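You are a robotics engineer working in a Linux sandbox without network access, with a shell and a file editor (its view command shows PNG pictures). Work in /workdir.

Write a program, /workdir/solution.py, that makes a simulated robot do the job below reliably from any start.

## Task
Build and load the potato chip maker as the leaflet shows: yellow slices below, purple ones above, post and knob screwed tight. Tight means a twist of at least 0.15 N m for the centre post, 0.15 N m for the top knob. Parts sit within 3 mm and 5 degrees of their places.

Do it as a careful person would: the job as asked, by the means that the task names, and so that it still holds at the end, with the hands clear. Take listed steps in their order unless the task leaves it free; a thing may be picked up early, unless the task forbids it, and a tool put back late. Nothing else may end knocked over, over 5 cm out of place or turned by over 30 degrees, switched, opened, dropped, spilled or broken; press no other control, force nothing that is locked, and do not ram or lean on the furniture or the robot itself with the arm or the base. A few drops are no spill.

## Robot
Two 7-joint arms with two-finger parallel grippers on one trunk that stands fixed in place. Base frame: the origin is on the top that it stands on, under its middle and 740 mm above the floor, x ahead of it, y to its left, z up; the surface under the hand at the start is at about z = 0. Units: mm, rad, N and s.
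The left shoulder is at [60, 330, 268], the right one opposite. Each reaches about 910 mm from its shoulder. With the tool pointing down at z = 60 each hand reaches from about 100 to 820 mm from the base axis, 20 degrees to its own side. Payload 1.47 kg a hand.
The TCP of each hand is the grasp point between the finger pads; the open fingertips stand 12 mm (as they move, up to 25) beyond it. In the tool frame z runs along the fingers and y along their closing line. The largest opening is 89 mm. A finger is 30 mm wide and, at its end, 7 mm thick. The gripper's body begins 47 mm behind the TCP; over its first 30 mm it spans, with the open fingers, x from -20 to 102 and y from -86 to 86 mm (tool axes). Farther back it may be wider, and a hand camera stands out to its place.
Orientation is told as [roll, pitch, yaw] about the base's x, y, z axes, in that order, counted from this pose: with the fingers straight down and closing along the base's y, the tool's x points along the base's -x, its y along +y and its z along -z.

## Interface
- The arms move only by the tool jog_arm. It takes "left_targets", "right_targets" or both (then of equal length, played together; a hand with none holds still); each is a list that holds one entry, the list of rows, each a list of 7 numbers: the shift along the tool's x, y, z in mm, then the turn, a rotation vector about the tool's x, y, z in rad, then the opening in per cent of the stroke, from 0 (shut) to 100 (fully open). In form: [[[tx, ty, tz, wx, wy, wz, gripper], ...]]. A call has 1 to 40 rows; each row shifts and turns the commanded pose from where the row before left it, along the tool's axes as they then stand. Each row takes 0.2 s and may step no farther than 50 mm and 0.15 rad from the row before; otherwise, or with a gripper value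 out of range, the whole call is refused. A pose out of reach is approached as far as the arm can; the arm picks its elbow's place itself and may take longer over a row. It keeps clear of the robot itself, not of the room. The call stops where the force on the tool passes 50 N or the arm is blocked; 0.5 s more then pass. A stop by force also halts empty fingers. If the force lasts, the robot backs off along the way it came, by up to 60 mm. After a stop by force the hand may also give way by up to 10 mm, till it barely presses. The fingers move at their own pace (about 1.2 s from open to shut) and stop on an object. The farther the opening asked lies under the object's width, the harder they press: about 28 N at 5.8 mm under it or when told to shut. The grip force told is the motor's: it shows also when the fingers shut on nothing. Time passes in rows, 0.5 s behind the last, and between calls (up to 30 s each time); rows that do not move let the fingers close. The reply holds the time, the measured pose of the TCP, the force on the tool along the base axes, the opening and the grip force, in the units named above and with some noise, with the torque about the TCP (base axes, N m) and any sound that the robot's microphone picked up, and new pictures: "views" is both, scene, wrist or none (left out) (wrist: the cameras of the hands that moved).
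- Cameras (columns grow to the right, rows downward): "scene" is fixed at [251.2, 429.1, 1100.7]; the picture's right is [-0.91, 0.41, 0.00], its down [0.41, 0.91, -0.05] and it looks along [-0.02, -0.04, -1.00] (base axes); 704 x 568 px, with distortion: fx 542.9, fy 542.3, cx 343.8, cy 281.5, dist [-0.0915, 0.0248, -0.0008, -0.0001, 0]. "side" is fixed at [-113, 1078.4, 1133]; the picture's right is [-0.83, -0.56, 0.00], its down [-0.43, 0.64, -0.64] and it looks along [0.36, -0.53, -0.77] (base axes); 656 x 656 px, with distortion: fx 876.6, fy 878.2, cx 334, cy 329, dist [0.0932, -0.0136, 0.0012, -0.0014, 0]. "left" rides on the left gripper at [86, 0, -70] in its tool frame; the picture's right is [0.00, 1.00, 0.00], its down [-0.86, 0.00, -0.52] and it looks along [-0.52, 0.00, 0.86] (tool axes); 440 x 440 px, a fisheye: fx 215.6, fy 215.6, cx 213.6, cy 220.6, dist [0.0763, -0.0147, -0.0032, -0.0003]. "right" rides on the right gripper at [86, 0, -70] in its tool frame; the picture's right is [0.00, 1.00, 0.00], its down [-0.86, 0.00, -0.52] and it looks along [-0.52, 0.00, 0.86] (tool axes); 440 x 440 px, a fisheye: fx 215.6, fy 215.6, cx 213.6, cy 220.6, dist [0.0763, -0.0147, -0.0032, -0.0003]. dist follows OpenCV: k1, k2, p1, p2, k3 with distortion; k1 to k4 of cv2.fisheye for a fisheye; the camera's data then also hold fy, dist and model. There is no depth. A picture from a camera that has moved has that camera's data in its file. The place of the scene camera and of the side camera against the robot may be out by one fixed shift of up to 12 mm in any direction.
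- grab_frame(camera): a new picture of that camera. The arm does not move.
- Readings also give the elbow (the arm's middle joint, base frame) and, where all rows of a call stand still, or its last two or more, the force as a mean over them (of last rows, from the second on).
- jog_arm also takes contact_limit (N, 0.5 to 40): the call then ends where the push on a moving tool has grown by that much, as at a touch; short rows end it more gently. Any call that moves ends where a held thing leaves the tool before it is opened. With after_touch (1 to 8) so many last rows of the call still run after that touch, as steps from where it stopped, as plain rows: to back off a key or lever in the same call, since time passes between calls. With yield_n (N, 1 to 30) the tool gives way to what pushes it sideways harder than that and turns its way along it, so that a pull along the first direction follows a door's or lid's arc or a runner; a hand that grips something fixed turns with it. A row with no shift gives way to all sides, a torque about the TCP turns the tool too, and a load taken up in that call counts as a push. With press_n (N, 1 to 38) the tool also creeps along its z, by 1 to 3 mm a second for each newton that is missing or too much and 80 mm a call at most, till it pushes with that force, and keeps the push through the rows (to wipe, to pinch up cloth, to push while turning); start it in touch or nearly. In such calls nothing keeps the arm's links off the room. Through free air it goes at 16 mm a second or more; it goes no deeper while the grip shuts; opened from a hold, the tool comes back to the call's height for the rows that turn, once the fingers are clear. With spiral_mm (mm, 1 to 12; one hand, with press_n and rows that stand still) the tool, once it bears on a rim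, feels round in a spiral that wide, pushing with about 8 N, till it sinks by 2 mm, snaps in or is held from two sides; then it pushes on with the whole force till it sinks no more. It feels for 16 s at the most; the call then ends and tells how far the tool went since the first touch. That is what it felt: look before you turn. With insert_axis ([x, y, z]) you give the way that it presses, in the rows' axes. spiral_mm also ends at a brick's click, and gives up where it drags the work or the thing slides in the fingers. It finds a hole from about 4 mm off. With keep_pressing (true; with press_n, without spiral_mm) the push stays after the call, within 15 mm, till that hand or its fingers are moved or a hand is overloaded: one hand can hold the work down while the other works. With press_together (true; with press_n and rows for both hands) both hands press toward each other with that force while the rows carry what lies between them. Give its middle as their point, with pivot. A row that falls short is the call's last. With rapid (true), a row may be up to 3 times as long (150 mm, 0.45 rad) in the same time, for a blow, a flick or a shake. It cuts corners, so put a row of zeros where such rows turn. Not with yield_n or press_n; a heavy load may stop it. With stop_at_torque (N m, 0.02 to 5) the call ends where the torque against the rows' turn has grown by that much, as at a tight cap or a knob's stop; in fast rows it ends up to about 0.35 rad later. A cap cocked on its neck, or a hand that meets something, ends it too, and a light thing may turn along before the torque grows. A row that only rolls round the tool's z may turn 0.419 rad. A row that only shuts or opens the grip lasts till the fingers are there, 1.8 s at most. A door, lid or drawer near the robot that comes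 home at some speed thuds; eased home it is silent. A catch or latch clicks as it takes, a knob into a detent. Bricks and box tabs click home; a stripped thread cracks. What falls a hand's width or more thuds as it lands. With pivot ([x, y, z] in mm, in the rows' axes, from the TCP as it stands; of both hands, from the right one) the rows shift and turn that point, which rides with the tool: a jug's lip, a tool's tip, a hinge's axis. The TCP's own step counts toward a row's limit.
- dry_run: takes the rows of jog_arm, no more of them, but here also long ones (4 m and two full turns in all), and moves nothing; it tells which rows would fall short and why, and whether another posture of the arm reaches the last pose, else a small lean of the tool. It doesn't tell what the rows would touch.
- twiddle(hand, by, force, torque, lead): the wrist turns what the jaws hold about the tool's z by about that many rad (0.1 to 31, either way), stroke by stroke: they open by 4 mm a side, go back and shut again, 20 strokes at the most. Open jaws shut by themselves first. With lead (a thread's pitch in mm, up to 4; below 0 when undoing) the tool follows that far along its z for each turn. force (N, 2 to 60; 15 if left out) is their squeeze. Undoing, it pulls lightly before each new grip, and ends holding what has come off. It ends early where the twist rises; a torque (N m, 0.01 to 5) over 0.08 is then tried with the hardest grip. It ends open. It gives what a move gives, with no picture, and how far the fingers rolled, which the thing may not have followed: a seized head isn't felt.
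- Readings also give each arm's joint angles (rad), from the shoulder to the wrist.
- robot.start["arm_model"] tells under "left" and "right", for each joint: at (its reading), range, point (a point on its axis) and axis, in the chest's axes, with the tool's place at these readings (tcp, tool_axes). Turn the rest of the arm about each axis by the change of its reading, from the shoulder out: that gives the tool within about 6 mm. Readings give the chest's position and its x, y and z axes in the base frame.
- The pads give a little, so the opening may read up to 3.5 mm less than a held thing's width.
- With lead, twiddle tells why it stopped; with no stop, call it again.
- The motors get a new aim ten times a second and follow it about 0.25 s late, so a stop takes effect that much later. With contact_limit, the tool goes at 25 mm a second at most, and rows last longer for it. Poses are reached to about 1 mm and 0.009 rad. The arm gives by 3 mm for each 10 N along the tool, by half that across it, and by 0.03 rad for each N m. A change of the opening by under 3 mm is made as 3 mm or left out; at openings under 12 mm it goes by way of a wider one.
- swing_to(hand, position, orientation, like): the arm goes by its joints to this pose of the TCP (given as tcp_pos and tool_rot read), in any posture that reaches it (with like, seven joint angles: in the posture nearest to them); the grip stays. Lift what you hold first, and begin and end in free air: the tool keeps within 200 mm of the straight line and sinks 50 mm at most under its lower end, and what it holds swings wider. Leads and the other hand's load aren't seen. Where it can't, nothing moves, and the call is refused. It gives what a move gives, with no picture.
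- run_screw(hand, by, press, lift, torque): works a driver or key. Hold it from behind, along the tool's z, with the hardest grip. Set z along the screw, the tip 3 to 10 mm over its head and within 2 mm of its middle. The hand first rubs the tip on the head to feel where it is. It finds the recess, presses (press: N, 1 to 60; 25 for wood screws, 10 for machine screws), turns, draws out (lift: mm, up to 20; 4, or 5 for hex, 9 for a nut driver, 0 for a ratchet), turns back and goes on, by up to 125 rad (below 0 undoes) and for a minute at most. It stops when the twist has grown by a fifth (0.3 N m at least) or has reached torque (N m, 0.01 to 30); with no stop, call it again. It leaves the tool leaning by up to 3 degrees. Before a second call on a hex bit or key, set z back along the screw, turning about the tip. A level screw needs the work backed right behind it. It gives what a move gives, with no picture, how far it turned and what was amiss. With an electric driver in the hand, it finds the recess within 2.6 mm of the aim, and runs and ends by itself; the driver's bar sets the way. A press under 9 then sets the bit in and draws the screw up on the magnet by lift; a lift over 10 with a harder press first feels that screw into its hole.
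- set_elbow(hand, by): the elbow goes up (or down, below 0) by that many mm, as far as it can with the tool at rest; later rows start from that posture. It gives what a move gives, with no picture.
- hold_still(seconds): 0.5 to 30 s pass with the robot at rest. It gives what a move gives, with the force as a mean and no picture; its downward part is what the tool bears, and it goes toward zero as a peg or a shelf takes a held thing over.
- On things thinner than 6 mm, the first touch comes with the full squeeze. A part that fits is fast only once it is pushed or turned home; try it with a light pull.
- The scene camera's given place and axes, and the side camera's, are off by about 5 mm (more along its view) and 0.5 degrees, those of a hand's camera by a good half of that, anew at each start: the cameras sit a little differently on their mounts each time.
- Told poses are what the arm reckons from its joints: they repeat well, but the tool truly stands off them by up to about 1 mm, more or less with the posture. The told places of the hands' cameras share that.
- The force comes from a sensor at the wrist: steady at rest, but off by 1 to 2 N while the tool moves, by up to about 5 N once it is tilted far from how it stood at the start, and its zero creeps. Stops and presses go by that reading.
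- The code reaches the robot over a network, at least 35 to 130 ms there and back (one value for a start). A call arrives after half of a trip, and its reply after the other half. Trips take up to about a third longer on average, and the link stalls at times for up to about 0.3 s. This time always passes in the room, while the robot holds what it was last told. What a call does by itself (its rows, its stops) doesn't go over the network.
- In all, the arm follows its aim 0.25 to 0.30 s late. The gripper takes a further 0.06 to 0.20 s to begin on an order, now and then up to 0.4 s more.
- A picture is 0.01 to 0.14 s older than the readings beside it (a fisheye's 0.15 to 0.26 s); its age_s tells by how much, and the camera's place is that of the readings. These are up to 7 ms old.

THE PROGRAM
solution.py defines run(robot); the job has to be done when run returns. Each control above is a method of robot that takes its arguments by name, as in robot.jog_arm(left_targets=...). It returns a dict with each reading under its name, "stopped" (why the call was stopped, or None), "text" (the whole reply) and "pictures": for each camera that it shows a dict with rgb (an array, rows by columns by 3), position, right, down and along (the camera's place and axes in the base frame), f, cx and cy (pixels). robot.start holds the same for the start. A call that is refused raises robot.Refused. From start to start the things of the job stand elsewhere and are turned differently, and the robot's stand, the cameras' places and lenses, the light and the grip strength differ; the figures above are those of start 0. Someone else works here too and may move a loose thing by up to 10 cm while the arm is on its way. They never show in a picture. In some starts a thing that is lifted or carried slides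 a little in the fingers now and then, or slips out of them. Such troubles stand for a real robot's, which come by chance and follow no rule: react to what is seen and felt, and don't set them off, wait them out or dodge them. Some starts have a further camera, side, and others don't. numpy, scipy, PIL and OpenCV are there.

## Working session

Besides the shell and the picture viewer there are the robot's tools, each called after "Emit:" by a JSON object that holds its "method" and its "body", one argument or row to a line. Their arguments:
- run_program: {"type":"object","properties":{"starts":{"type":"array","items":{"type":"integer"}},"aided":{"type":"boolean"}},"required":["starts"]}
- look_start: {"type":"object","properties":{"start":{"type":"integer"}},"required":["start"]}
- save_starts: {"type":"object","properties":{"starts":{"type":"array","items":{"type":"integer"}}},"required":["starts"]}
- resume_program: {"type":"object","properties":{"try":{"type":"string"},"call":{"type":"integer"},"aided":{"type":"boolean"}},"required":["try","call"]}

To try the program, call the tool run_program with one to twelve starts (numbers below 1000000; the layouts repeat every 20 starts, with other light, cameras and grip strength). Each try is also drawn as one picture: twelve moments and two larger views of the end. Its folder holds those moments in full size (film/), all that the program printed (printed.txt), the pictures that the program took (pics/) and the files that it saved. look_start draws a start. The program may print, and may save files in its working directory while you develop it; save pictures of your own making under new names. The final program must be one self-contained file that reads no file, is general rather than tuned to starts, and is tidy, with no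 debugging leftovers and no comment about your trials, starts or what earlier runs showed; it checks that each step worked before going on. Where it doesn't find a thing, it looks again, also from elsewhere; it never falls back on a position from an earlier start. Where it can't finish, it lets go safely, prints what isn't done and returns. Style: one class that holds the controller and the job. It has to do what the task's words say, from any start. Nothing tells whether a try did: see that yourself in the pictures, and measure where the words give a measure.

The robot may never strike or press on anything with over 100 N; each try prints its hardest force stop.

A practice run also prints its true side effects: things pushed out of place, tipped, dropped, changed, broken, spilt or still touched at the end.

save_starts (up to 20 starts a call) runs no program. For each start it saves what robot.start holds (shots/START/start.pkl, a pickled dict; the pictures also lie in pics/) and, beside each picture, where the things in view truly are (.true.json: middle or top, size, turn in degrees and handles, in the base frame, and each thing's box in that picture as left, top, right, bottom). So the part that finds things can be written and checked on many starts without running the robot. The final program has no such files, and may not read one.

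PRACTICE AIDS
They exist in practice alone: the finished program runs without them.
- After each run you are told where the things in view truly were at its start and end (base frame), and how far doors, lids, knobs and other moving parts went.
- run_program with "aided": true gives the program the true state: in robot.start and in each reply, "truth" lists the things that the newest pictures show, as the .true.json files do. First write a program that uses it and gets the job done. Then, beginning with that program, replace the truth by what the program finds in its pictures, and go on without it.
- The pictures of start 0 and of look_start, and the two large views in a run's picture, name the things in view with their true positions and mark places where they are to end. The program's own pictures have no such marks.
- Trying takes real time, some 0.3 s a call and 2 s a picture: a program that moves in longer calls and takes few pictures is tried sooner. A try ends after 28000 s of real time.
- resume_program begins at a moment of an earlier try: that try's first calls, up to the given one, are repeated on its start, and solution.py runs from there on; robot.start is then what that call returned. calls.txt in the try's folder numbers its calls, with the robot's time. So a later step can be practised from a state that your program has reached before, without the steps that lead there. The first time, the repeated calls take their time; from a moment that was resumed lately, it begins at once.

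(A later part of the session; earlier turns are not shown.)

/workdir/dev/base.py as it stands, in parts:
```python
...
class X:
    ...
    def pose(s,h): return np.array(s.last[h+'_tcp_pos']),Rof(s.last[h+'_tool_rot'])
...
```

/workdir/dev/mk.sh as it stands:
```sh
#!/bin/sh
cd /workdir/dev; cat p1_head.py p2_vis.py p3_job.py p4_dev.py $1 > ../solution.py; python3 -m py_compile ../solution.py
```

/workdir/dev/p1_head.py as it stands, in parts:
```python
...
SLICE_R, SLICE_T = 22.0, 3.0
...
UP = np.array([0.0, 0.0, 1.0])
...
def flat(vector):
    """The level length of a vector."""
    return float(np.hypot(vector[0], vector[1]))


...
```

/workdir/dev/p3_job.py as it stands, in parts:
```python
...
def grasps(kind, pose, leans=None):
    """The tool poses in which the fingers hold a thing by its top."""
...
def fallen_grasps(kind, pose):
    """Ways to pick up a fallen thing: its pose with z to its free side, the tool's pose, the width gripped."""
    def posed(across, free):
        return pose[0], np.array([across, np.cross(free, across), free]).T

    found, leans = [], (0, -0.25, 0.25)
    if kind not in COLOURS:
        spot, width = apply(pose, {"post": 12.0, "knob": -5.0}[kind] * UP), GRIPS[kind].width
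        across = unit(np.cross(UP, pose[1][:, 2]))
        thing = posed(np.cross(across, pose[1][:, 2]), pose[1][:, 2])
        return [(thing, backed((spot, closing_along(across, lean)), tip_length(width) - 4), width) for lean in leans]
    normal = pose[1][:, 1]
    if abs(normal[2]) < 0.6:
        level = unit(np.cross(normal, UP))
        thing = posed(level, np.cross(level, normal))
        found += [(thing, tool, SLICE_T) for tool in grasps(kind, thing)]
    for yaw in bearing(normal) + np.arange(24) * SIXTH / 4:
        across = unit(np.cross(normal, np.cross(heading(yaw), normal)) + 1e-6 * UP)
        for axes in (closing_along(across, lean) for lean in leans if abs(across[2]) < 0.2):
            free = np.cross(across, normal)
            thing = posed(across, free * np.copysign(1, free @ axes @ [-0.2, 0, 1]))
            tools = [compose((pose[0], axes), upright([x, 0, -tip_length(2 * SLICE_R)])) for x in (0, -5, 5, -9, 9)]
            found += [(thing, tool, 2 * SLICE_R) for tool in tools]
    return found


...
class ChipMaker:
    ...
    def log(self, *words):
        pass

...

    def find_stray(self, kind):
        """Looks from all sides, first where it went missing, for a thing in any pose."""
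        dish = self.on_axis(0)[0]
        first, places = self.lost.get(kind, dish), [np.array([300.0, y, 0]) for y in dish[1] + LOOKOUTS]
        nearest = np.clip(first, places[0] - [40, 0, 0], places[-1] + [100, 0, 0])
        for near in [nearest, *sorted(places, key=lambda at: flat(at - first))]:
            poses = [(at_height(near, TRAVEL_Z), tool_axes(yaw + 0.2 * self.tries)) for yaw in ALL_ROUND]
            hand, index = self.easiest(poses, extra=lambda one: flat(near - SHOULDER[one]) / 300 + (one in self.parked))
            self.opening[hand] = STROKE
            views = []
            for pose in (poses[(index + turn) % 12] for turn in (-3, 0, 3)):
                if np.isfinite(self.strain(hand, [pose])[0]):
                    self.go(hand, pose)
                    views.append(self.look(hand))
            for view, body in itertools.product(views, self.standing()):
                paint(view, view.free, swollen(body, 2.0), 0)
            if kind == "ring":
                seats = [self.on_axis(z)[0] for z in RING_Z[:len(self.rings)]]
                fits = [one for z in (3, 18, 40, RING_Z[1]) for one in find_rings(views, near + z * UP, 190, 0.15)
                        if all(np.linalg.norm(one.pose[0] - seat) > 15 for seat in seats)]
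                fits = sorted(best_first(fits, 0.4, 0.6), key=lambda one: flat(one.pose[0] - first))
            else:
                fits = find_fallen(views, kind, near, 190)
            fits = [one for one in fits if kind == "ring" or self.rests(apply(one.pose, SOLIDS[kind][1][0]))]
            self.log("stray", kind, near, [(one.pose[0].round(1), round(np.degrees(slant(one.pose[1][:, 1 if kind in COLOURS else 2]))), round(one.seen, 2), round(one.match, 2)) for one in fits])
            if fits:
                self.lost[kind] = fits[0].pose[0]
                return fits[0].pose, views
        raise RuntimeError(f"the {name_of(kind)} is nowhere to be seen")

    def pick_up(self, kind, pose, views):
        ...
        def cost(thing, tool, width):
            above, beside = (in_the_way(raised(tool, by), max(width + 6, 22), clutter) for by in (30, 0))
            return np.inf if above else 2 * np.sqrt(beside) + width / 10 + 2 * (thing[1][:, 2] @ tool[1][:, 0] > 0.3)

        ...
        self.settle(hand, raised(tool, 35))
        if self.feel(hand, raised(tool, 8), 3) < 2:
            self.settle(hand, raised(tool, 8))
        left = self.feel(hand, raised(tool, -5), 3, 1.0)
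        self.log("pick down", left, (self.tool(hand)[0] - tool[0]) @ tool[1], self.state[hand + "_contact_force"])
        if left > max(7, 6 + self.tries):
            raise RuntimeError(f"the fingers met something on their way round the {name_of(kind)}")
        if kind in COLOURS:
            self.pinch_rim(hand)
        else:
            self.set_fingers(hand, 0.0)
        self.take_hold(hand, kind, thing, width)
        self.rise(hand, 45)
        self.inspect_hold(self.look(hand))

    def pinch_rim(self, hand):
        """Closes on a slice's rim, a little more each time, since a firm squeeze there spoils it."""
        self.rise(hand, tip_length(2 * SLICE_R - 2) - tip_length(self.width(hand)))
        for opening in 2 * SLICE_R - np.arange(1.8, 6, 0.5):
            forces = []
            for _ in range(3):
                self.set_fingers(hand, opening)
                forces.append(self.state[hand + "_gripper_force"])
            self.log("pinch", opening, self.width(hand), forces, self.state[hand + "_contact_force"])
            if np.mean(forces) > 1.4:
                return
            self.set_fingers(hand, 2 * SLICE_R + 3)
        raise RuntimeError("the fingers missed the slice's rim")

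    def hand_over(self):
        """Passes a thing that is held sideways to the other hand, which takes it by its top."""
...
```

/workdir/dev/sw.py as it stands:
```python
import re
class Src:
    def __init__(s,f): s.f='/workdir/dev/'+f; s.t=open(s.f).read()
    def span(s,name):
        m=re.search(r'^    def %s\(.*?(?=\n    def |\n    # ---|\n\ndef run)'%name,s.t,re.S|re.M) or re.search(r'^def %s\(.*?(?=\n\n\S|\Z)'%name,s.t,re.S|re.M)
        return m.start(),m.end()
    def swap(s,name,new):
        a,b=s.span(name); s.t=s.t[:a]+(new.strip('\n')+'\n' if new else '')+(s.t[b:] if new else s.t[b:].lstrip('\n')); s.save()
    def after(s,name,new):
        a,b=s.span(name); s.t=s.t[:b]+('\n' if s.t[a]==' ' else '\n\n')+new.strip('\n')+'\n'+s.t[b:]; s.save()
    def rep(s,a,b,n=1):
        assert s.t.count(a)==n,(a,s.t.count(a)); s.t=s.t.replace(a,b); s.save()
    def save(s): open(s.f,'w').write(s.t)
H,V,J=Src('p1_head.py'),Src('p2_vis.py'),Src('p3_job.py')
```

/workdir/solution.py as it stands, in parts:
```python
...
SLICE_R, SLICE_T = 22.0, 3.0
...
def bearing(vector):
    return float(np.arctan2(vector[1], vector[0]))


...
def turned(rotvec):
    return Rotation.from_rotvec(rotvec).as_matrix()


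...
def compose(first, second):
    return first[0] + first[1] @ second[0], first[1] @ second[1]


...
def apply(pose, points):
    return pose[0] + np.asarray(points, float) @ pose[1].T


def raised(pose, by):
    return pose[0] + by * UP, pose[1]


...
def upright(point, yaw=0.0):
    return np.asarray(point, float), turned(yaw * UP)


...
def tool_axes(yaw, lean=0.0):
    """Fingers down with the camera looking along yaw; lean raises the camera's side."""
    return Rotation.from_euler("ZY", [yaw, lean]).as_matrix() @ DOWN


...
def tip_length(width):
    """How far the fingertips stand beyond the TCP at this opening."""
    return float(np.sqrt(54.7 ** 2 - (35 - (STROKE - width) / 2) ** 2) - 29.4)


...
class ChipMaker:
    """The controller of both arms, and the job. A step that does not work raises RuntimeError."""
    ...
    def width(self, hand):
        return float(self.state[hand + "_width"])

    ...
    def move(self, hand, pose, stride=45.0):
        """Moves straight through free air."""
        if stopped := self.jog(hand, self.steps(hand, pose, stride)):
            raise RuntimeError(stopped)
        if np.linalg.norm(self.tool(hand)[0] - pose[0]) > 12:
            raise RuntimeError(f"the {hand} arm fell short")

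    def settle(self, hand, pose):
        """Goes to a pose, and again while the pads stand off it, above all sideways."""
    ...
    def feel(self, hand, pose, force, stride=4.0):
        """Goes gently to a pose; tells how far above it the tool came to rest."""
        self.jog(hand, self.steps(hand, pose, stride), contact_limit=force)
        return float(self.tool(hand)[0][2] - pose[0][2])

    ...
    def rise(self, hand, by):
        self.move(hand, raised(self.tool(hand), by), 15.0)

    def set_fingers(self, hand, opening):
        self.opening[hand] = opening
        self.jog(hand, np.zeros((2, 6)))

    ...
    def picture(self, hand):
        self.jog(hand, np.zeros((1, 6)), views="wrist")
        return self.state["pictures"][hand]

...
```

```bash
cd /workdir/runs; grep -h "EXP" */log.txt | cut -c1-200 | head -20; grep "pinch" */log.txt | cut -c1-150 | awk 'NR<=70'
```

```text
[19 64.1] EXP 0 [445.18 426.11  28.68] 43 [(43.2, 0.3), (43.2, 0.0), (43.2, 0.7), (43.2, 0.2), (43.2, 0.4)] [-0.2, 0.1, 0.7]
[35 82.0] EXP 1 [402.56 415.19  28.68] 42.5 [(42.9, 1.1), (42.9, 1.0), (42.9, 0.6), (42.9, 0.3), (42.9, 1.3)] [-0.1, -0.1, 0.3]
[52 100.2] EXP 2 [359.93 404.26  28.68] 42 [(42.4, 1.0), (42.4, 1.4), (42.4, 1.1), (42.4, 1.0), (42.4, 1.3)] [0.6, -0.2, -0.2]
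[65 114.8] EXP 3 [317.31 393.33  28.68] 41.5 [(42.1, 2.3), (42.1, 1.7), (42.1, 1.7), (42.1, 1.8), (42.1, 1.6)] [-0.2, -0.1, -0.3]
[85 137.8] EXP 0 [444.93 426.52  28.45] 43 [(43.2, 0.7), (43.2, 0.8), (43.2, 0.1), (43.2, 0.6), (43.2, 0.4)] [-0.2, 0.2, 0.4]
[101 155.4] EXP 1 [402.37 415.37  28.45] 42.5 [(42.9, 0.2), (42.9, 0.6), (42.9, 1.3), (42.9, 1.2), (42.9, 1.1)] [-0.3, -0.2, 0.1]
[117 172.6] EXP 2 [359.8  404.21  28.45] 42 [(42.4, 1.7), (42.4, 1.7), (42.4, 1.7), (42.4, 1.2), (42.4, 1.4)] [0.3, 0.3, 0.1]
[135 191.5] EXP 3 [317.24 393.06  28.45] 41.5 [(42.1, 1.9), (42.1, 1.9), (42.1, 1.6), (42.1, 1.8), (42.1, 1.6)] [0.3, 0.2, -0.3]
[156 213.9] EXP 0 [445.05 426.39  28.63] 43 [(43.2, 1.3), (43.5, 0.9), (43.2, 0.9), (43.2, 1.4), (43.5, 1.1)] [0.1, -0.1, 0.1]
[171 230.4] EXP 1 [402.43 415.47  28.63] 42.5 [(42.9, 1.2), (42.9, 0.1), (42.9, 1.4), (42.9, 0.5), (42.9, 1.0)] [0.0, 0.1, -0.1]
[186 247.1] EXP 2 [359.8  404.56  28.63] 42 [(42.4, 1.0), (42.4, 0.5), (42.4, 1.3), (42.4, 1.5), (42.4, 1.4)] [-0.4, 0.2, 0.1]
[199 262.4] EXP 3 [317.18 393.64  28.63] 41.5 [(42.1, 2.1), (42.1, 1.8), (42.1, 1.8), (42.1, 1.8), (42.1, 1.6)] [0.0, 0.4, 0.1]
[222 286.7] EXP 0 [445.01 427.01  28.65] 43 [(43.5, 0.8), (43.2, 1.0), (43.5, 0.3), (43.2, 0.1), (43.2, 0.3)] [0.0, 0.2, 0.5]
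[237 303.0] EXP 1 [402.41 416.01  28.65] 42.5 [(42.9, 0.8), (42.9, 0.6), (42.9, 0.8), (42.9, 0.4), (42.9, 0.8)] [0.0, 0.5, 0.0]
[252 319.3] EXP 2 [359.8  405.01  28.65] 42 [(42.4, 1.8), (42.4, 1.2), (42.4, 1.5), (42.4, 1.5), (42.4, 1.5)] [-0.1, 0.1, -0.1]
[265 334.1] EXP 3 [317.2  394.02  28.65] 41.5 [(42.1, 2.0), (42.1, 1.9), (42.1, 2.0), (42.1, 2.1), (42.1, 1.7)] [0.4, 0.4, 0.6]
[285 357.4] EXP 0 [444.97 428.42  28.44] 43 [(43.2, 1.2), (43.2, 0.4), (43.2, 0.5), (43.2, 0.5), (43.2, 0.6)] [-0.1, 0.0, 0.1]
[298 371.9] EXP 1 [402.44 417.16  28.44] 42.5 [(42.9, 0.7), (42.9, 0.6), (42.9, 1.4), (42.9, 0.5), (42.9, 1.3)] [0.2, -0.1, 0.6]
[314 388.9] EXP 2 [359.9  405.9   28.44] 42 [(42.4, 0.9), (42.4, 1.4), (42.4, 1.0), (42.4, 1.4), (42.4, 1.8)] [0.1, 0.2, 0.6]
[328 404.5] EXP 3 [317.37 394.63  28.44] 41.5 [(42.1, 2.4), (42.1, 2.2), (42.1, 2.0), (42.1, 2.0), (42.1, 1.4)] [0.2, 0.2, 0.1]
019_start56/log.txt:[509 790.2] pinch 40.5 40.1 14.8 [-0.7, 0.1, 1.0]
019_start56/log.txt:[546 854.5] pinch 40.5 40.5 0.2 [0.1, 0.3, -0.5]
019_start56/log.txt:[548 857.0] pinch 39.8 39.5 0.2 [0.3, 0.2, -0.2]
019_start56/log.txt:[550 859.5] pinch 39.1 38.8 0.3 [0.2, 0.2, -0.3]
019_start56/log.txt:[552 861.9] pinch 38.4 39.1 0.0 [0.1, 0.2, -0.4]
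019_start56/log.txt:[554 865.3] pinch 37.7 40.1 1.2 [0.2, 0.3, -0.6]
019_start56/log.txt:[718 1162.7] pinch 40.5 40.9 0.1 [-0.5, -0.1, -0.7]
019_start56/log.txt:[720 1165.2] pinch 39.8 40.1 0.0 [-0.6, -0.2, -0.6]
019_start56/log.txt:[722 1167.8] pinch 39.1 38.8 0.1 [-0.5, 0.0, -0.7]
019_start56/log.txt:[724 1170.7] pinch 38.4 38.8 0.1 [-0.5, -0.2, -0.6]
019_start56/log.txt:[726 1173.1] pinch 37.7 38.0 0.1 [-0.6, -0.1, -0.6]
019_start56/log.txt:[887 1493.1] pinch 40.5 40.9 0.1 [-0.5, 0.4, -0.9]
019_start56/log.txt:[889 1495.6] pinch 39.8 40.1 0.0 [-0.6, 0.5, -0.8]
019_start56/log.txt:[891 1498.0] pinch 39.1 39.1 0.0 [-0.4, 0.4, -0.7]
019_start56/log.txt:[893 1500.5] pinch 38.4 38.8 1.9 [-0.4, 0.4, -0.5]
019_start56/log.txt:[895 1503.3] pinch 37.7 38.8 3.0 [-0.5, 0.6, -0.5]
019_start56/log.txt:[919 1543.0] pinch 40.5 41.6 1.8 [-0.9, 0.1, -0.3]
019_start56/log.txt:[921 1546.3] pinch 39.8 48.8 0.1 [-0.6, 0.3, -0.8]
019_start56/log.txt:[923 1549.0] pinch 39.1 39.5 0.7 [-0.6, 0.1, -0.6]
019_start56/log.txt:[925 1551.5] pinch 38.4 39.1 1.4 [-0.7, 0.2, -0.6]
019_start56/log.txt:[927 1554.8] pinch 37.7 37.6 12.0 [-0.3, 0.4, -0.4]
019_start56/log.txt:[949 1590.6] pinch 40.5 40.9 0.1 [-0.4, 0.2, -0.8]
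019_start56/log.txt:[951 1593.3] pinch 39.8 40.1 0.5 [-0.6, 0.2, -0.7]
019_start56/log.txt:[953 1595.7] pinch 39.1 39.5 0.9 [-0.4, 0.1, -0.4]
019_start56/log.txt:[955 1598.6] pinch 38.4 39.1 2.3 [-0.5, 0.2, -0.3]
019_start56/log.txt:[957 1601.2] pinch 37.7 38.8 2.0 [-0.5, 0.0, -0.2]
019_start59/log.txt:[456 775.8] pinch 40.5 42.0 4.0 [-0.3, 0.0, 0.3]
027_start61/log.txt:[149 224.4] pinch 42.2 42.3 [1.2, 0.9, 1.2] [-1.0, 2.0, 3.4]
027_start61/log.txt:[153 228.7] pinch 41.7 42.0 [2.3, 1.3, 1.8] [-1.7, 1.6, 3.6]
027_start61/log.txt:[254 391.2] pinch 42.2 42.3 [1.0, 1.8, 1.5] [-2.2, 0.9, 3.5]
027_start61/log.txt:[304 488.1] pinch 42.2 42.9 [1.4, 1.6, 1.6] [0.2, 0.3, 0.1]
027_start62/log.txt:[249 397.2] pinch 42.2 42.9 [1.3, 1.0, 1.2] [-0.1, 0.4, 0.5]
027_start62/log.txt:[253 401.6] pinch 41.7 42.3 [1.9, 1.9, 1.3] [-0.1, 0.2, 0.5]
027_start62/log.txt:[279 444.5] pinch 42.2 42.3 [1.3, 1.1, 1.5] [-0.5, 2.4, 2.9]
027_start62/log.txt:[283 449.3] pinch 41.7 42.9 [1.6, 1.2, 1.7] [-0.8, 2.8, 3.9]
027_start62/log.txt:[482 748.6] pinch 42.2 42.9 [1.7, 2.2, 1.9] [2.0, 2.3, 1.1]
027_start64/log.txt:[177 295.4] pinch 42.2 42.8 [2.1, 2.6, 2.4] [-0.9, 1.0, 5.2]
027_start64/log.txt:[968 1831.8] pinch 42.2 42.8 [2.8, 2.1, 2.1] [0.4, 0.4, 2.4]
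027_start65/log.txt:[112 171.6] pinch 42.2 42.4 [1.9, 2.0, 2.3] [-1.7, 0.4, 6.0]
030_start85/log.txt:[514 821.8] pinch 42.2 42.9 [2.0, 2.3, 1.9] [-0.6, 0.1, 1.5]
```

```bash
cd /workdir/dev; cat > h_rim.py <<'E'


def run(robot):
    np.set_printoptions(suppress=True, precision=2, linewidth=250)
    job = ChipMaker(robot); hand = "left"; job.opening[hand] = 50.0
    def where():
        job.picture(hand)
        return [t for t in job.state.get('truth') or [] if 'purple' in t['name'] and t['centre'][1] < 350 and t['centre'][2] < 60][0]
    yaw = bearing(-job.tool(hand)[1][:, 0])
    for lean, tilt, x, openings in TRIALS:
        c = np.array(where()['centre']); axes = tool_axes(yaw) @ turned([tilt, 0, 0]) @ turned([0, lean, 0])
        tool = compose((c, axes), upright([x, 0, -tip_length(44)]))
        job.settle(hand, raised(tool, 8))
        job.feel(hand, raised(tool, -5), 3, 1.0)
        job.rise(hand, tip_length(42) - tip_length(job.width(hand)))
        o = []
        for opening in openings:
            if o: job.set_fingers(hand, 47)
            job.set_fingers(hand, opening); job.set_fingers(hand, opening)
            o.append((opening, job.width(hand), job.state[hand + '_gripper_force'], job.state[hand + '_contact_force'][2]))
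        job.rise(hand, 6); t = where()
        print(lean, tilt, x, c, o, '-> z', t['centre'][2], 'tilt', t['tilt'], 'g', job.state[hand + '_gripper_force'], {k: v for k, v in t.items() if k not in ('name', 'centre', 'size', 'yaw', 'tilt', 'foot_top_z')} or '', t['size'][0])
        job.rise(hand, -4.5); job.set_fingers(hand, 50); job.rise(hand, 10)
E
(cat final_v1.py h_rim.py; echo 'TRIALS=[(l,t,x,[42.2]) for l in (0,0.25) for t in (0,0.015) for x in (9,3)]*2') > ../solution.py
```

```text
(no output)
```

Emit:
{"method": "resume_program", "body": {
  "try": "032_start308",
  "call": 475,
  "aided": true
}}

```text
start 308: the program ran to its end; ended at 1002 s after 197 calls; force stops 0; side effects: none; picture: runs/035_start308/film.png
truly, at the start (base frame, mm): drip dish middle [330.0, 0.0, 21.0], turned 86.0 degrees; slotted ring middle [234.0, -375.0, 13.0], turned -87.0 degrees; yellow potato slice middle [245.0, 340.0, 28.0], turned -82.0 degrees; yellow potato slice middle [288.0, 346.0, 28.0], turned -82.0 degrees; yellow potato slice middle [332.0, 352.0, 28.0], turned -82.0 degrees; yellow potato slice middle [376.0, 358.0, 28.0], turned -82.0 degrees; yellow potato slice middle [419.0, 364.0, 28.0], turned -82.0 degrees; yellow potato slice middle [463.0, 370.0, 28.0], turned -82.0 degrees; slotted ring middle [380.0, -278.0, 13.0], turned -87.0 degrees; purple potato slice middle [234.0, 419.0, 28.0], turned -82.0 degrees; purple potato slice middle [278.0, 425.0, 28.0], turned -82.0 degrees; purple potato slice middle [321.0, 431.0, 28.0], turned -82.0 degrees; purple potato slice middle [365.0, 437.0, 28.0], turned -82.0 degrees; purple potato slice middle [408.0, 443.0, 28.0], turned -82.0 degrees; purple potato slice middle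 [452.0, 449.0, 28.0], turned -82.0 degrees; centre post middle [401.0, -407.0, 49.0], turned 93.0 degrees
truly, at the end (base frame, mm): drip dish middle [330.0, 1.0, 21.0], turned 87.0 degrees; slotted ring middle [330.0, 2.0, 19.0], turned -20.0 degrees; yellow potato slice middle [293.0, -30.0, 35.0], turned -140.0 degrees; yellow potato slice middle [367.0, 33.0, 35.0], turned 40.0 degrees; yellow potato slice middle [282.0, 19.0, 35.0], turned -20.0 degrees; yellow potato slice middle [321.0, 51.0, 35.0], turned -80.0 degrees; slotted ring middle [330.0, 1.0, 95.0], turned -20.0 degrees; purple potato slice middle [234.0, 419.0, 28.0], turned -82.0 degrees; purple potato slice middle [278.0, 425.0, 28.0], turned -82.0 degrees; purple potato slice middle [321.0, 431.0, 28.0], turned -82.0 degrees; purple potato slice middle [365.0, 437.0, 28.0], turned -82.0 degrees; purple potato slice middle [408.0, 443.0, 28.0], turned -82.0 degrees; purple potato slice middle [473.0, 305.0, 1.0], turned 151.0 degrees; centre post middle [330.0, 1.0, 72.0], turned 148.0 degrees; top knob middle [330.0, 1.0, 118.0], turned 86.0 degrees; slice rack middle [349.0, 393.0, 9.0], turned -82.0 degrees
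0 0 9 [478. 306.   1.] [(42.2, 42.8, 1.2, 0.7)] -> z 6.0 tilt 90 g 0.6  44.0
0 0 3 [477. 306.   1.] [(42.2, 42.5, 0.1, 0.3)] -> z 1.0 tilt 90 g 0.1  44.0
0 0.015 9 [477. 306.   1.] [(42.2, 42.5, 0.1, 0.2)] -> z 1.0 tilt 90 g 0.0  44.0
0 0.015 3 [477. 306.   1.] [(42.2, 42.5, 0.1, 0.3)] -> z 1.0 tilt 90 g 0.0  44.0
0.25 0 9 [477. 306.   1.] [(42.2, 42.5, 0.2, 1.2)] -> z 1.0 tilt 90 g 0.0  44.0
0.25 0 3 [477. 306.   1.] [(42.2, 42.5, 0.1, 1.0)] -> z 1.0 tilt 90 g 0.0  44.0
0.25 0.015 9 [477. 306.   1.] [(42.2, 42.5, 0.0, 0.7)] -> z 1.0 tilt 90 g 0.1  44.0
0.25 0.015 3 [477. 306.   1.] [(42.2, 42.5, 0.1, 1.2)] -> z 1.0 tilt 90 g 0.0  44.0
0 0 9 [477. 306.   1.] [(42.2, 42.5, 0.4, 0.4)] -> z 1.0 tilt 90 g 0.1  44.0
0 0 3 [476. 306.   1.] [(42.2, 42.5, 0.1, 0.1)] -> z 1.0 tilt 90 g 0.1  44.0
0 0.015 9 [475. 305.   1.] [(42.2, 42.5, 0.1, 0.0)] -> z 1.0 tilt 90 g 0.1  44.0
0 0.015 3 [474. 305.   1.] [(42.2, 42.5, 0.0, 0.2)] -> z 1.0 tilt 90 g 0.1  44.0
0.25 0 9 [474. 305.   1.] [(42.2, 42.5, 0.0, 1.4)] -> z 1.0 tilt 90 g 0.1  44.0
0.25 0 3 [473. 305.   1.] [(42.2, 42.5, 0.1, 1.3)] -> z 1.0 tilt 90 g 0.0  44.0
0.25 0.015 9 [473. 305.   1.] [(42.2, 42.5, 0.6, 1.3)] -> z 1.0 tilt 90 g 0.1  44.0
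0.25 0.015 3 [473. 305.   1.] [(42.2, 42.5, 0.0, 1.0)] -> z 1.0 tilt 90 g 0.0  44.0
```

```bash
cd /workdir/dev; cat > h_rim.py <<'E'


def run(robot):
    np.set_printoptions(suppress=True, precision=2, linewidth=250)
    job = ChipMaker(robot); hand = "left"; job.opening[hand] = 50.0
    def where():
        job.picture(hand)
        return [t for t in job.state.get('truth') or [] if 'purple' in t['name'] and t['centre'][1] < 350 and t['centre'][2] < 60][0]
    yaw = bearing(-job.tool(hand)[1][:, 0])
    for turn, lean, tilt, x in TRIALS:
        c = np.array(where()['centre']); axes = tool_axes(yaw + turn) @ turned([tilt, 0, 0]) @ turned([0, lean, 0])
        tool = compose((c, axes), upright([x, 0, -tip_length(44)]))
        job.settle(hand, raised(tool, 25))
        job.settle(hand, raised(tool, 8))
        job.feel(hand, raised(tool, -5), 3, 1.0)
        job.rise(hand, tip_length(42) - tip_length(job.width(hand)))
        o = []
        for opening in 2 * SLICE_R - np.arange(1.8, 6, 0.5):
            forces = []
            for _ in range(3):
                job.set_fingers(hand, opening)
                forces.append(job.state[hand + "_gripper_force"])
            o.append(f"{opening:.1f}:{job.width(hand)}/{np.mean(forces):.1f}/{job.state[hand + '_contact_force'][2]}")
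            if np.mean(forces) > 1.4:
                break
            job.set_fingers(hand, 2 * SLICE_R + 3)
        t = job.tool(hand); w = job.width(hand)
        tips = np.array([min(apply(t, [s, y * w / 2, tip_length(w)])[2] for s in (-15, 15)) for y in (-1, 1)])
        job.rise(hand, 6); t = where()
        print(turn, lean, tilt, x, c[:2], tips, *o, '-> z', t['centre'][2], t['tilt'], t['yaw'], 'g', job.state[hand + '_gripper_force'])
        if c[1] > 285: job.move(hand, (job.tool(hand)[0] + [-5, -35, 0], job.tool(hand)[1]), 10)
        job.rise(hand, -4.5); job.set_fingers(hand, 50); job.rise(hand, 25)
E
(cat final_v1.py h_rim.py; echo 'TRIALS=[(0,0,0,9)]+[(round(0.13*k-0.6,2),0,0,0) for k in range(10)]+[(0.2*k,l,0,0) for k in (0,1) for l in (0.25,-0.25)]') > ../solution.py
```

```text
(no output)
```

Emit:
{"method": "resume_program", "body": {
  "try": "032_start308",
  "call": 475,
  "aided": true
}}

```text
start 308: the program ran to its end; ended at 1269 s after 432 calls; force stops 0; side effects: none; picture: runs/036_start308/film.png
truly, at the start (base frame, mm): drip dish middle [330.0, 0.0, 21.0], turned 86.0 degrees; slotted ring middle [234.0, -375.0, 13.0], turned -87.0 degrees; yellow potato slice middle [245.0, 340.0, 28.0], turned -82.0 degrees; yellow potato slice middle [288.0, 346.0, 28.0], turned -82.0 degrees; yellow potato slice middle [332.0, 352.0, 28.0], turned -82.0 degrees; yellow potato slice middle [376.0, 358.0, 28.0], turned -82.0 degrees; yellow potato slice middle [419.0, 364.0, 28.0], turned -82.0 degrees; yellow potato slice middle [463.0, 370.0, 28.0], turned -82.0 degrees; slotted ring middle [380.0, -278.0, 13.0], turned -87.0 degrees; purple potato slice middle [234.0, 419.0, 28.0], turned -82.0 degrees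; purple potato slice middle [278.0, 425.0, 28.0], turned -82.0 degrees; purple potato slice middle [321.0, 431.0, 28.0], turned -82.0 degrees; purple potato slice middle [365.0, 437.0, 28.0], turned -82.0 degrees; purple potato slice middle [408.0, 443.0, 28.0], turned -82.0 degrees; purple potato slice middle [452.0, 449.0, 28.0], turned -82.0 degrees; centre post middle [401.0, -407.0, 49.0], turned 93.0 degrees
truly, at the end (base frame, mm): drip dish middle [330.0, 1.0, 21.0], turned 87.0 degrees; slotted ring middle [330.0, 2.0, 19.0], turned -20.0 degrees; yellow potato slice middle [293.0, -30.0, 35.0], turned -140.0 degrees; yellow potato slice middle [367.0, 33.0, 35.0], turned 40.0 degrees; yellow potato slice middle [282.0, 19.0, 35.0], turned -20.0 degrees; yellow potato slice middle [321.0, 51.0, 35.0], turned -80.0 degrees; slotted ring middle [330.0, 1.0, 95.0], turned -20.0 degrees; purple potato slice middle [234.0, 419.0, 28.0], turned -82.0 degrees; purple potato slice middle [278.0, 425.0, 28.0], turned -82.0 degrees; purple potato slice middle [321.0, 431.0, 28.0], turned -82.0 degrees; purple potato slice middle [365.0, 437.0, 28.0], turned -82.0 degrees; purple potato slice middle [408.0, 443.0, 28.0], turned -82.0 degrees; purple potato slice middle [471.0, 266.0, 1.0], turned 159.0 degrees; centre post middle [330.0, 1.0, 72.0], turned 148.0 degrees; top knob middle [330.0, 1.0, 118.0], turned 86.0 degrees; slice rack middle [349.0, 393.0, 9.0], turned -82.0 degrees
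0 0 0 9 [478. 306.] [0.31 0.23] 42.2:42.5/1.7/0.3 -> z 7.0 90 152.0 g 1.7
-0.6 0 0 0 [473. 272.] [2.2  2.29] 42.2:42.8/0.3/1.7 41.7:41.5/0.4/1.3 41.2:40.8/0.1/1.9 40.7:40.8/0.3/1.6 40.2:40.1/0.3/1.6 39.7:40.1/0.4/2.6 39.2:39.1/0.2/2.8 38.7:39.1/0.3/2.4 38.2:38.1/0.2/2.5 -> z 1.0 90 153.0 g 0.0
-0.47 0 0 0 [471. 272.] [0.35 0.18] 42.2:42.5/1.4/0.7 41.7:42.5/1.7/0.7 -> z 6.0 90 153.0 g 1.6
-0.34 0 0 0 [471. 273.] [0.08 0.08] 42.2:42.5/0.5/3.4 41.7:42.5/2.1/1.0 -> z 7.0 90 152.0 g 1.8
-0.21 0 0 0 [470. 273.] [0.11 0.2 ] 42.2:42.5/1.4/0.4 -> z 7.0 90 152.0 g 1.2
-0.08 0 0 0 [470. 273.] [0.38 0.34] 42.2:40.8/0.2/3.2 41.7:42.5/1.3/2.8 41.2:41.5/3.1/0.6 -> z 7.0 90 160.0 g 3.1
0.05 0 0 0 [470. 269.] [1.69 1.49] 42.2:40.8/0.8/3.8 41.7:42.2/0.3/3.3 41.2:41.5/1.5/3.1 -> z 1.0 90 159.0 g 0.0
0.18 0 0 0 [472. 270.] [0.24 0.16] 42.2:42.8/1.2/0.8 41.7:42.5/1.7/0.6 -> z 7.0 90 159.0 g 1.8
0.31 0 0 0 [472. 270.] [0.37 0.37] 42.2:42.5/0.8/3.8 41.7:42.5/2.1/1.0 -> z 7.0 90 159.0 g 2.2
0.44 0 0 0 [472. 269.] [0.44 0.23] 42.2:42.5/1.2/0.8 41.7:42.2/1.6/0.6 -> z 7.0 90 159.0 g 1.7
0.57 0 0 0 [471. 269.] [1.75 1.79] 42.2:42.5/1.4/3.4 -> z 1.0 90 159.0 g 0.1
0.0 0.25 0 0 [470. 267.] [0.64 0.64] 42.2:42.2/0.1/1.2 41.7:42.2/0.0/1.3 41.2:41.1/0.0/1.7 40.7:41.1/0.0/1.6 40.2:40.1/0.5/1.4 39.7:40.1/0.2/0.9 39.2:39.1/0.2/2.2 38.7:39.4/0.4/2.5 38.2:38.1/0.5/3.2 -> z 1.0 90 159.0 g 0.2
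0.0 -0.25 0 0 [471. 267.] [1.16 1.02] 42.2:42.2/0.1/-0.4 41.7:42.2/0.0/-0.7 41.2:41.1/0.2/-0.1 40.7:40.5/0.1/0.0 40.2:40.1/0.1/-0.3 39.7:40.1/0.1/-0.5 39.2:39.1/0.1/-0.1 38.7:39.1/0.0/-0.6 38.2:38.4/0.6/0.3 -> z 1.0 90 159.0 g 0.1
0.2 0.25 0 0 [471. 267.] [1.15 1.06] 42.2:42.5/0.1/0.7 41.7:41.1/0.0/1.3 41.2:41.1/0.1/0.9 40.7:40.5/0.1/1.3 40.2:40.5/0.0/1.0 39.7:39.1/0.0/1.5 39.2:39.1/0.0/0.9 38.7:38.4/0.5/1.6 38.2:38.4/0.3/1.3 -> z 1.0 90 159.0 g 0.2
0.2 -0.25 0 0 [471. 266.] [4.39 4.53] 42.2:42.5/0.1/-0.5 41.7:41.5/0.1/-0.6 41.2:41.5/0.1/-0.7 40.7:40.5/0.0/-0.6 40.2:40.5/0.1/-0.7 39.7:39.4/0.1/-0.7 39.2:39.4/0.0/-0.7 38.7:38.4/0.1/-0.7 38.2:38.4/0.1/-0.8 -> z 1.0 90 159.0 g 0.1
```

```bash
cd /workdir; cp dev/final_v1.py solution.py; cd runs; python3 - <<'E'
import cv2,numpy as np,glob
ims=[]
for d,ns in (('032_start308',(1342,1355,1358,1374,1381,1383,1403,1411,1418,1423,1434,1445)),):
    for n in ns:
        f=glob.glob(f'{d}/pics/{n}_*.png')[0]
        im=cv2.imread(f)[50:370,50:370]
        im=cv2.resize(im,(360,360),interpolation=cv2.INTER_CUBIC)
        cv2.putText(im,f.split('/')[-1],(5,20),0,0.6,(0,255,255),2)
        ims.append(im)
cv2.imwrite('/tmp/m2.png',np.vstack([np.hstack(ims[i:i+4]) for i in (0,4,8)]))
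E
sed -n 1275,1401p 032_start308/calls.txt | sed 's/ s jog_arm//; s/ s swing_to/S/' | tr '\n' ';'
```

```text
1275 1938.1;1276 1938.9;1277 1939.8;1278 1940.6;1279 1943.7;1280 1944.5;1281 1945.7;1282 1946.7;1283 1947.8;1284 1949.2;1285 1950.0;1286 1951.3;1287 1953.0S;1288 1953.8;1289 1955.8S;1290 1957.5S;1291 1959.5;1292 1962.5S;1293 1963.7;1294 1965.9;1295 1967.0;1296 1968.5;1297 1970.1;1298 1971.7S;1299 1972.7S;1300 1974.6S;1301 1976.5S;1302 1978.1;1303 1978.9;1304 1980.1;1305 1982.7;1306 1984.1;1307 1985.5;1308 1986.4;1309 1987.5S;1310 1988.4;1311 1991.0S;1312 1991.8;1313 1994.5S;1314 1995.3;1315 2000.7S;1316 2001.5;1317 2004.1S;1318 2005.0;1319 2007.6S;1320 2008.4;1321 2014.0S;1322 2014.8;1323 2017.4S;1324 2018.2;1325 2020.8S;1326 2021.7;1327 2026.8S;1328 2027.7;1329 2030.3S;1330 2031.1;1331 2033.7S;1332 2034.5;1333 2039.9S;1334 2041.5S;1335 2043.5S;1336 2045.5S;1337 2046.4S;1338 2048.5S;1339 2049.5;1340 2050.3;1341 2051.2;1342 2053.4;1343 2054.9;1344 2056.3;1345 2057.4;1346 2059.4S;1347 2060.3;1348 2062.5S;1349 2063.3;1350 2065.8S;1351 2067.5;1352 2068.3;1353 2069.6;1354 2073.8S;1355 2074.6;1356 2077.2S;1357 2078.1;1358 2080.7S;1359 2081.5;1360 2087.1S;1361 2088.3;1362 2089.1;1363 2090.0;1364 2092.0;1365 2092.8;1366 2093.7;1367 2096.9;1368 2097.7;1369 2099.2;1370 2100.2;1371 2101.2;1372 2102.4;1373 2103.3;1374 2104.5;1375 2108.3S;1376 2109.1;1377 2111.1S;1378 2113.4S;1379 2116.2;1380 2118.6S;1381 2119.6;1382 2121.8;1383 2123.0;1384 2124.4;1385 2126.2;1386 2127.8S;1387 2128.8S;1388 2130.7S;1389 2132.9S;1390 2133.7;1391 2134.6;1392 2135.7;1393 2138.1;1394 2139.6;1395 2141.0;1396 2142.4;1397 2143.8S;1398 2144.7;1399 2147.6S;1400 2149.2S;1401 2151.1S;
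```

View /tmp/m2.png

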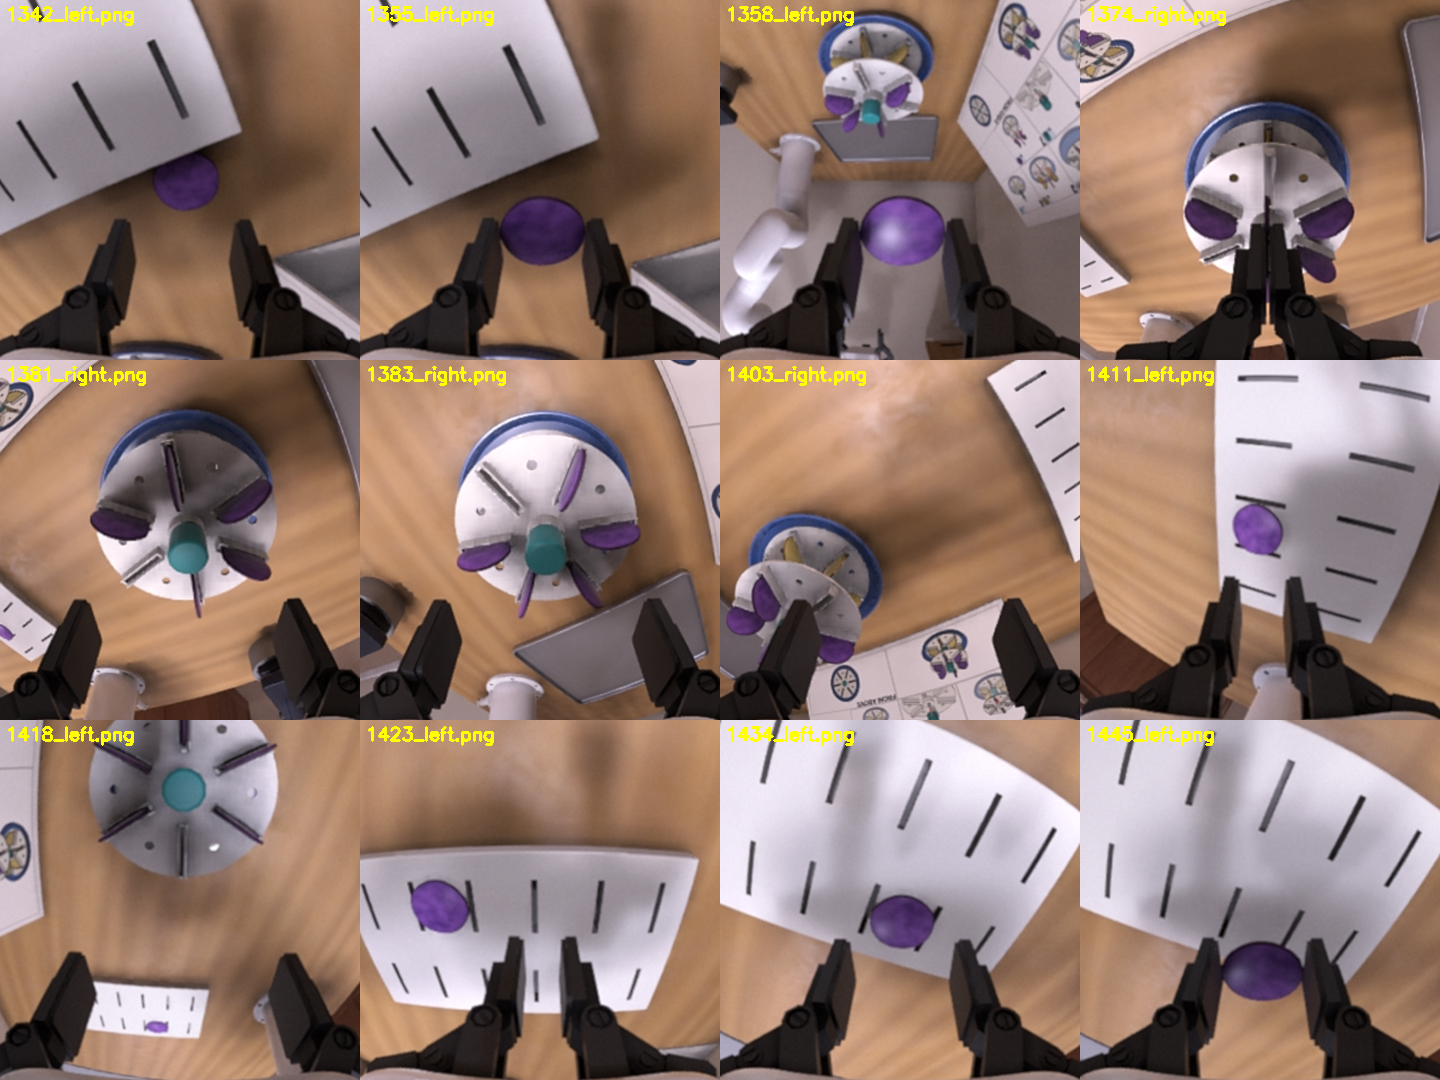

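```bash
cd /workdir/dev; cp p3_job.py p3_v5.bak; python3 - <<'E'
from sw import *
J.rep('''        found += [(thing, tool, SLICE_T) for tool in grasps(kind, thing)]
''','''        found += [(thing, tool, SLICE_T) for tool in grasps(kind, thing)]
    elif abs(normal[2]) > 0.975:  # it lies flat, where only level fingertips catch its rim
        normal, leans = UP, (0,)
''')
J.rep('for by in (30, 0))','for by in (30, 2))')
J.swap('pinch_rim','''
    def pinch_rim(self, hand):
        """Closes lightly on a slice's rim, since a firm squeeze there breaks it."""
        self.rise(hand, tip_length(2 * SLICE_R - 2) - tip_length(self.width(hand)))
        for squeeze in (1.8, 2.3, 2.3, 2.7):
            forces = []
            for _ in range(3):
                self.set_fingers(hand, 2 * SLICE_R - squeeze)
                forces.append(self.state[hand + "_gripper_force"])
            self.log("pinch", squeeze, self.width(hand), forces, self.state[hand + "_contact_force"], self.tool(hand)[0], self.tool(hand)[1][2])
            if np.mean(forces) > 1.4:
                return
            self.set_fingers(hand, 2 * SLICE_R + 3)
        raise RuntimeError("the fingers missed the slice's rim")
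''')
J.rep('def find_stray(self, kind):','def find_stray(self, kind, first_sight=True):')
J.rep('''                return fits[0].pose, views
''','''                if first_sight and flat(fits[0].pose[0] - near) > 100:
                    return self.find_stray(kind, first_sight=False)
                return fits[0].pose, views
''')
E
cat h_drop.py; cat ev.sh; sh mk.sh
```

```text
def dev_more(job):
    # drops carried things on purpose, to exercise the recovery
    rng=np.random.default_rng(int(job.robot.start['right_tcp_pos'][2]*10)+SEED)
    orig=job.travel; count=Counter()
    def travel(hand,goal):
        h=job.held
        if h and h.hand==hand and h.kind in DROP and count[h.kind]<DROP[h.kind] and job.tool(hand)[0][2]<130 and job.opening[hand]==0 and h.pose[1][2,2]<-.6 and not job.tries:
            count[h.kind]+=1
            s=job.tool(hand); f=rng.uniform(0,1)**2*FAR; z=rng.uniform(120,200) if f<.1 else 200
            job.move(hand,(at_height(s[0],max(z,s[0][2])),s[1]))
            to=(at_height(s[0]+f*(goal[0]-s[0]),z),s[1]@turned(f*turn_between(s[1],goal[1])*.5))
            st=job.steps(hand,to,15.); d=np.array(st[-1])
            rows=[[*map(float,x),0.] for x in st]+[[*map(float,d*.5),(h.width+12)/.888]]*3
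            job.log('DROP',h.kind,f,to[0]); job.state=job.robot.jog_arm(**{hand+'_targets':[rows[-40:]]})
            job.set_fingers(hand,0.)
        orig(hand,goal)
    job.travel=travel
    of=job.find_stray
    def find_stray(kind):
        p,v=of(kind)
        T=[t for t in job.state.get('truth') or [] if kind in t['name']]
        if T: t=min(T,key=lambda t:np.linalg.norm(t['centre']-p[0])); job.log('stray truth',t['centre'],t['tilt'],t['yaw'],t['foot_top_z'])
        return p,v
    job.find_stray=find_stray
#!/bin/sh
cd /workdir; date; for d in runs/$1_*; do echo $d $(grep -o "so far.*" $d/log.txt | tail -1); grep -E "SETBACK|again|short|Error|sound|REFUSED|posture|blocked$2" $d/log.txt | cut -c1-200 | head -${3:-14}; done
```

```bash
cd /workdir/dev; diff p3_v5.bak p3_job.py; cat _h.py | head -20; sed -i 's/def find_stray(kind):/def find_stray(kind,**k):/; s/p,v=of(kind)/p,v=of(kind,**k)/' h_drop.py; (cat h_drop.py; echo 'DROP={"yellow":2,"purple":2}; SEED=11; FAR=0.8; dev_hook=dev_more') > _h2.py; sh mk.sh _h2.py; tail -3 ../solution.py
```

```text
58a59,60
>     elif abs(normal[2]) > 0.975:  # it lies flat, where only level fingertips catch its rim
>         normal, leans = UP, (0,)
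525c527
<     def find_stray(self, kind):
---
>     def find_stray(self, kind, first_sight=True):
551a554,555
>                 if first_sight and flat(fits[0].pose[0] - near) > 100:
>                     return self.find_stray(kind, first_sight=False)
560c564
<             above, beside = (in_the_way(raised(tool, by), max(width + 6, 22), clutter) for by in (30, 0))
---
>             above, beside = (in_the_way(raised(tool, by), max(width + 6, 22), clutter) for by in (30, 2))
590c594
<         """Closes on a slice's rim, a little more each time, since a firm squeeze there spoils it."""
---
>         """Closes lightly on a slice's rim, since a firm squeeze there breaks it."""
592c596
<         for opening in 2 * SLICE_R - np.arange(1.8, 6, 0.5):
---
>         for squeeze in (1.8, 2.3, 2.3, 2.7):
595c599
<                 self.set_fingers(hand, opening)
---
>                 self.set_fingers(hand, 2 * SLICE_R - squeeze)
597c601
<             self.log("pinch", opening, self.width(hand), forces, self.state[hand + "_contact_force"])
---
>             self.log("pinch", squeeze, self.width(hand), forces, self.state[hand + "_contact_force"], self.tool(hand)[0], self.tool(hand)[1][2])

def dev_more(job):
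    # drops carried things on purpose, to exercise the recovery
    rng=np.random.default_rng(int(job.robot.start['right_tcp_pos'][2]*10)+SEED)
    orig=job.travel; count=Counter()
    def travel(hand,goal):
        h=job.held
        if h and h.hand==hand and h.kind in DROP and count[h.kind]<DROP[h.kind] and job.tool(hand)[0][2]<130 and job.opening[hand]==0 and h.pose[1][2,2]<-.6 and not job.tries:
            count[h.kind]+=1
            s=job.tool(hand); f=rng.uniform(0,1)**2*FAR; z=rng.uniform(120,200) if f<.1 else 200
            job.move(hand,(at_height(s[0],max(z,s[0][2])),s[1]))
            to=(at_height(s[0]+f*(goal[0]-s[0]),z),s[1]@turned(f*turn_between(s[1],goal[1])*.5))
            st=job.steps(hand,to,15.); d=np.array(st[-1])
            rows=[[*map(float,x),0.] for x in st]+[[*map(float,d*.5),(h.width+12)/.888]]*3
            job.log('DROP',h.kind,f,to[0]); job.state=job.robot.jog_arm(**{hand+'_targets':[rows[-40:]]})
            job.set_fingers(hand,0.)
        orig(hand,goal)
    job.travel=travel
    of=job.find_stray
    def find_stray(kind):
        return p,v
    job.find_stray=find_stray
DROP={"yellow":2,"purple":2}; SEED=11; FAR=0.8; dev_hook=dev_more
```

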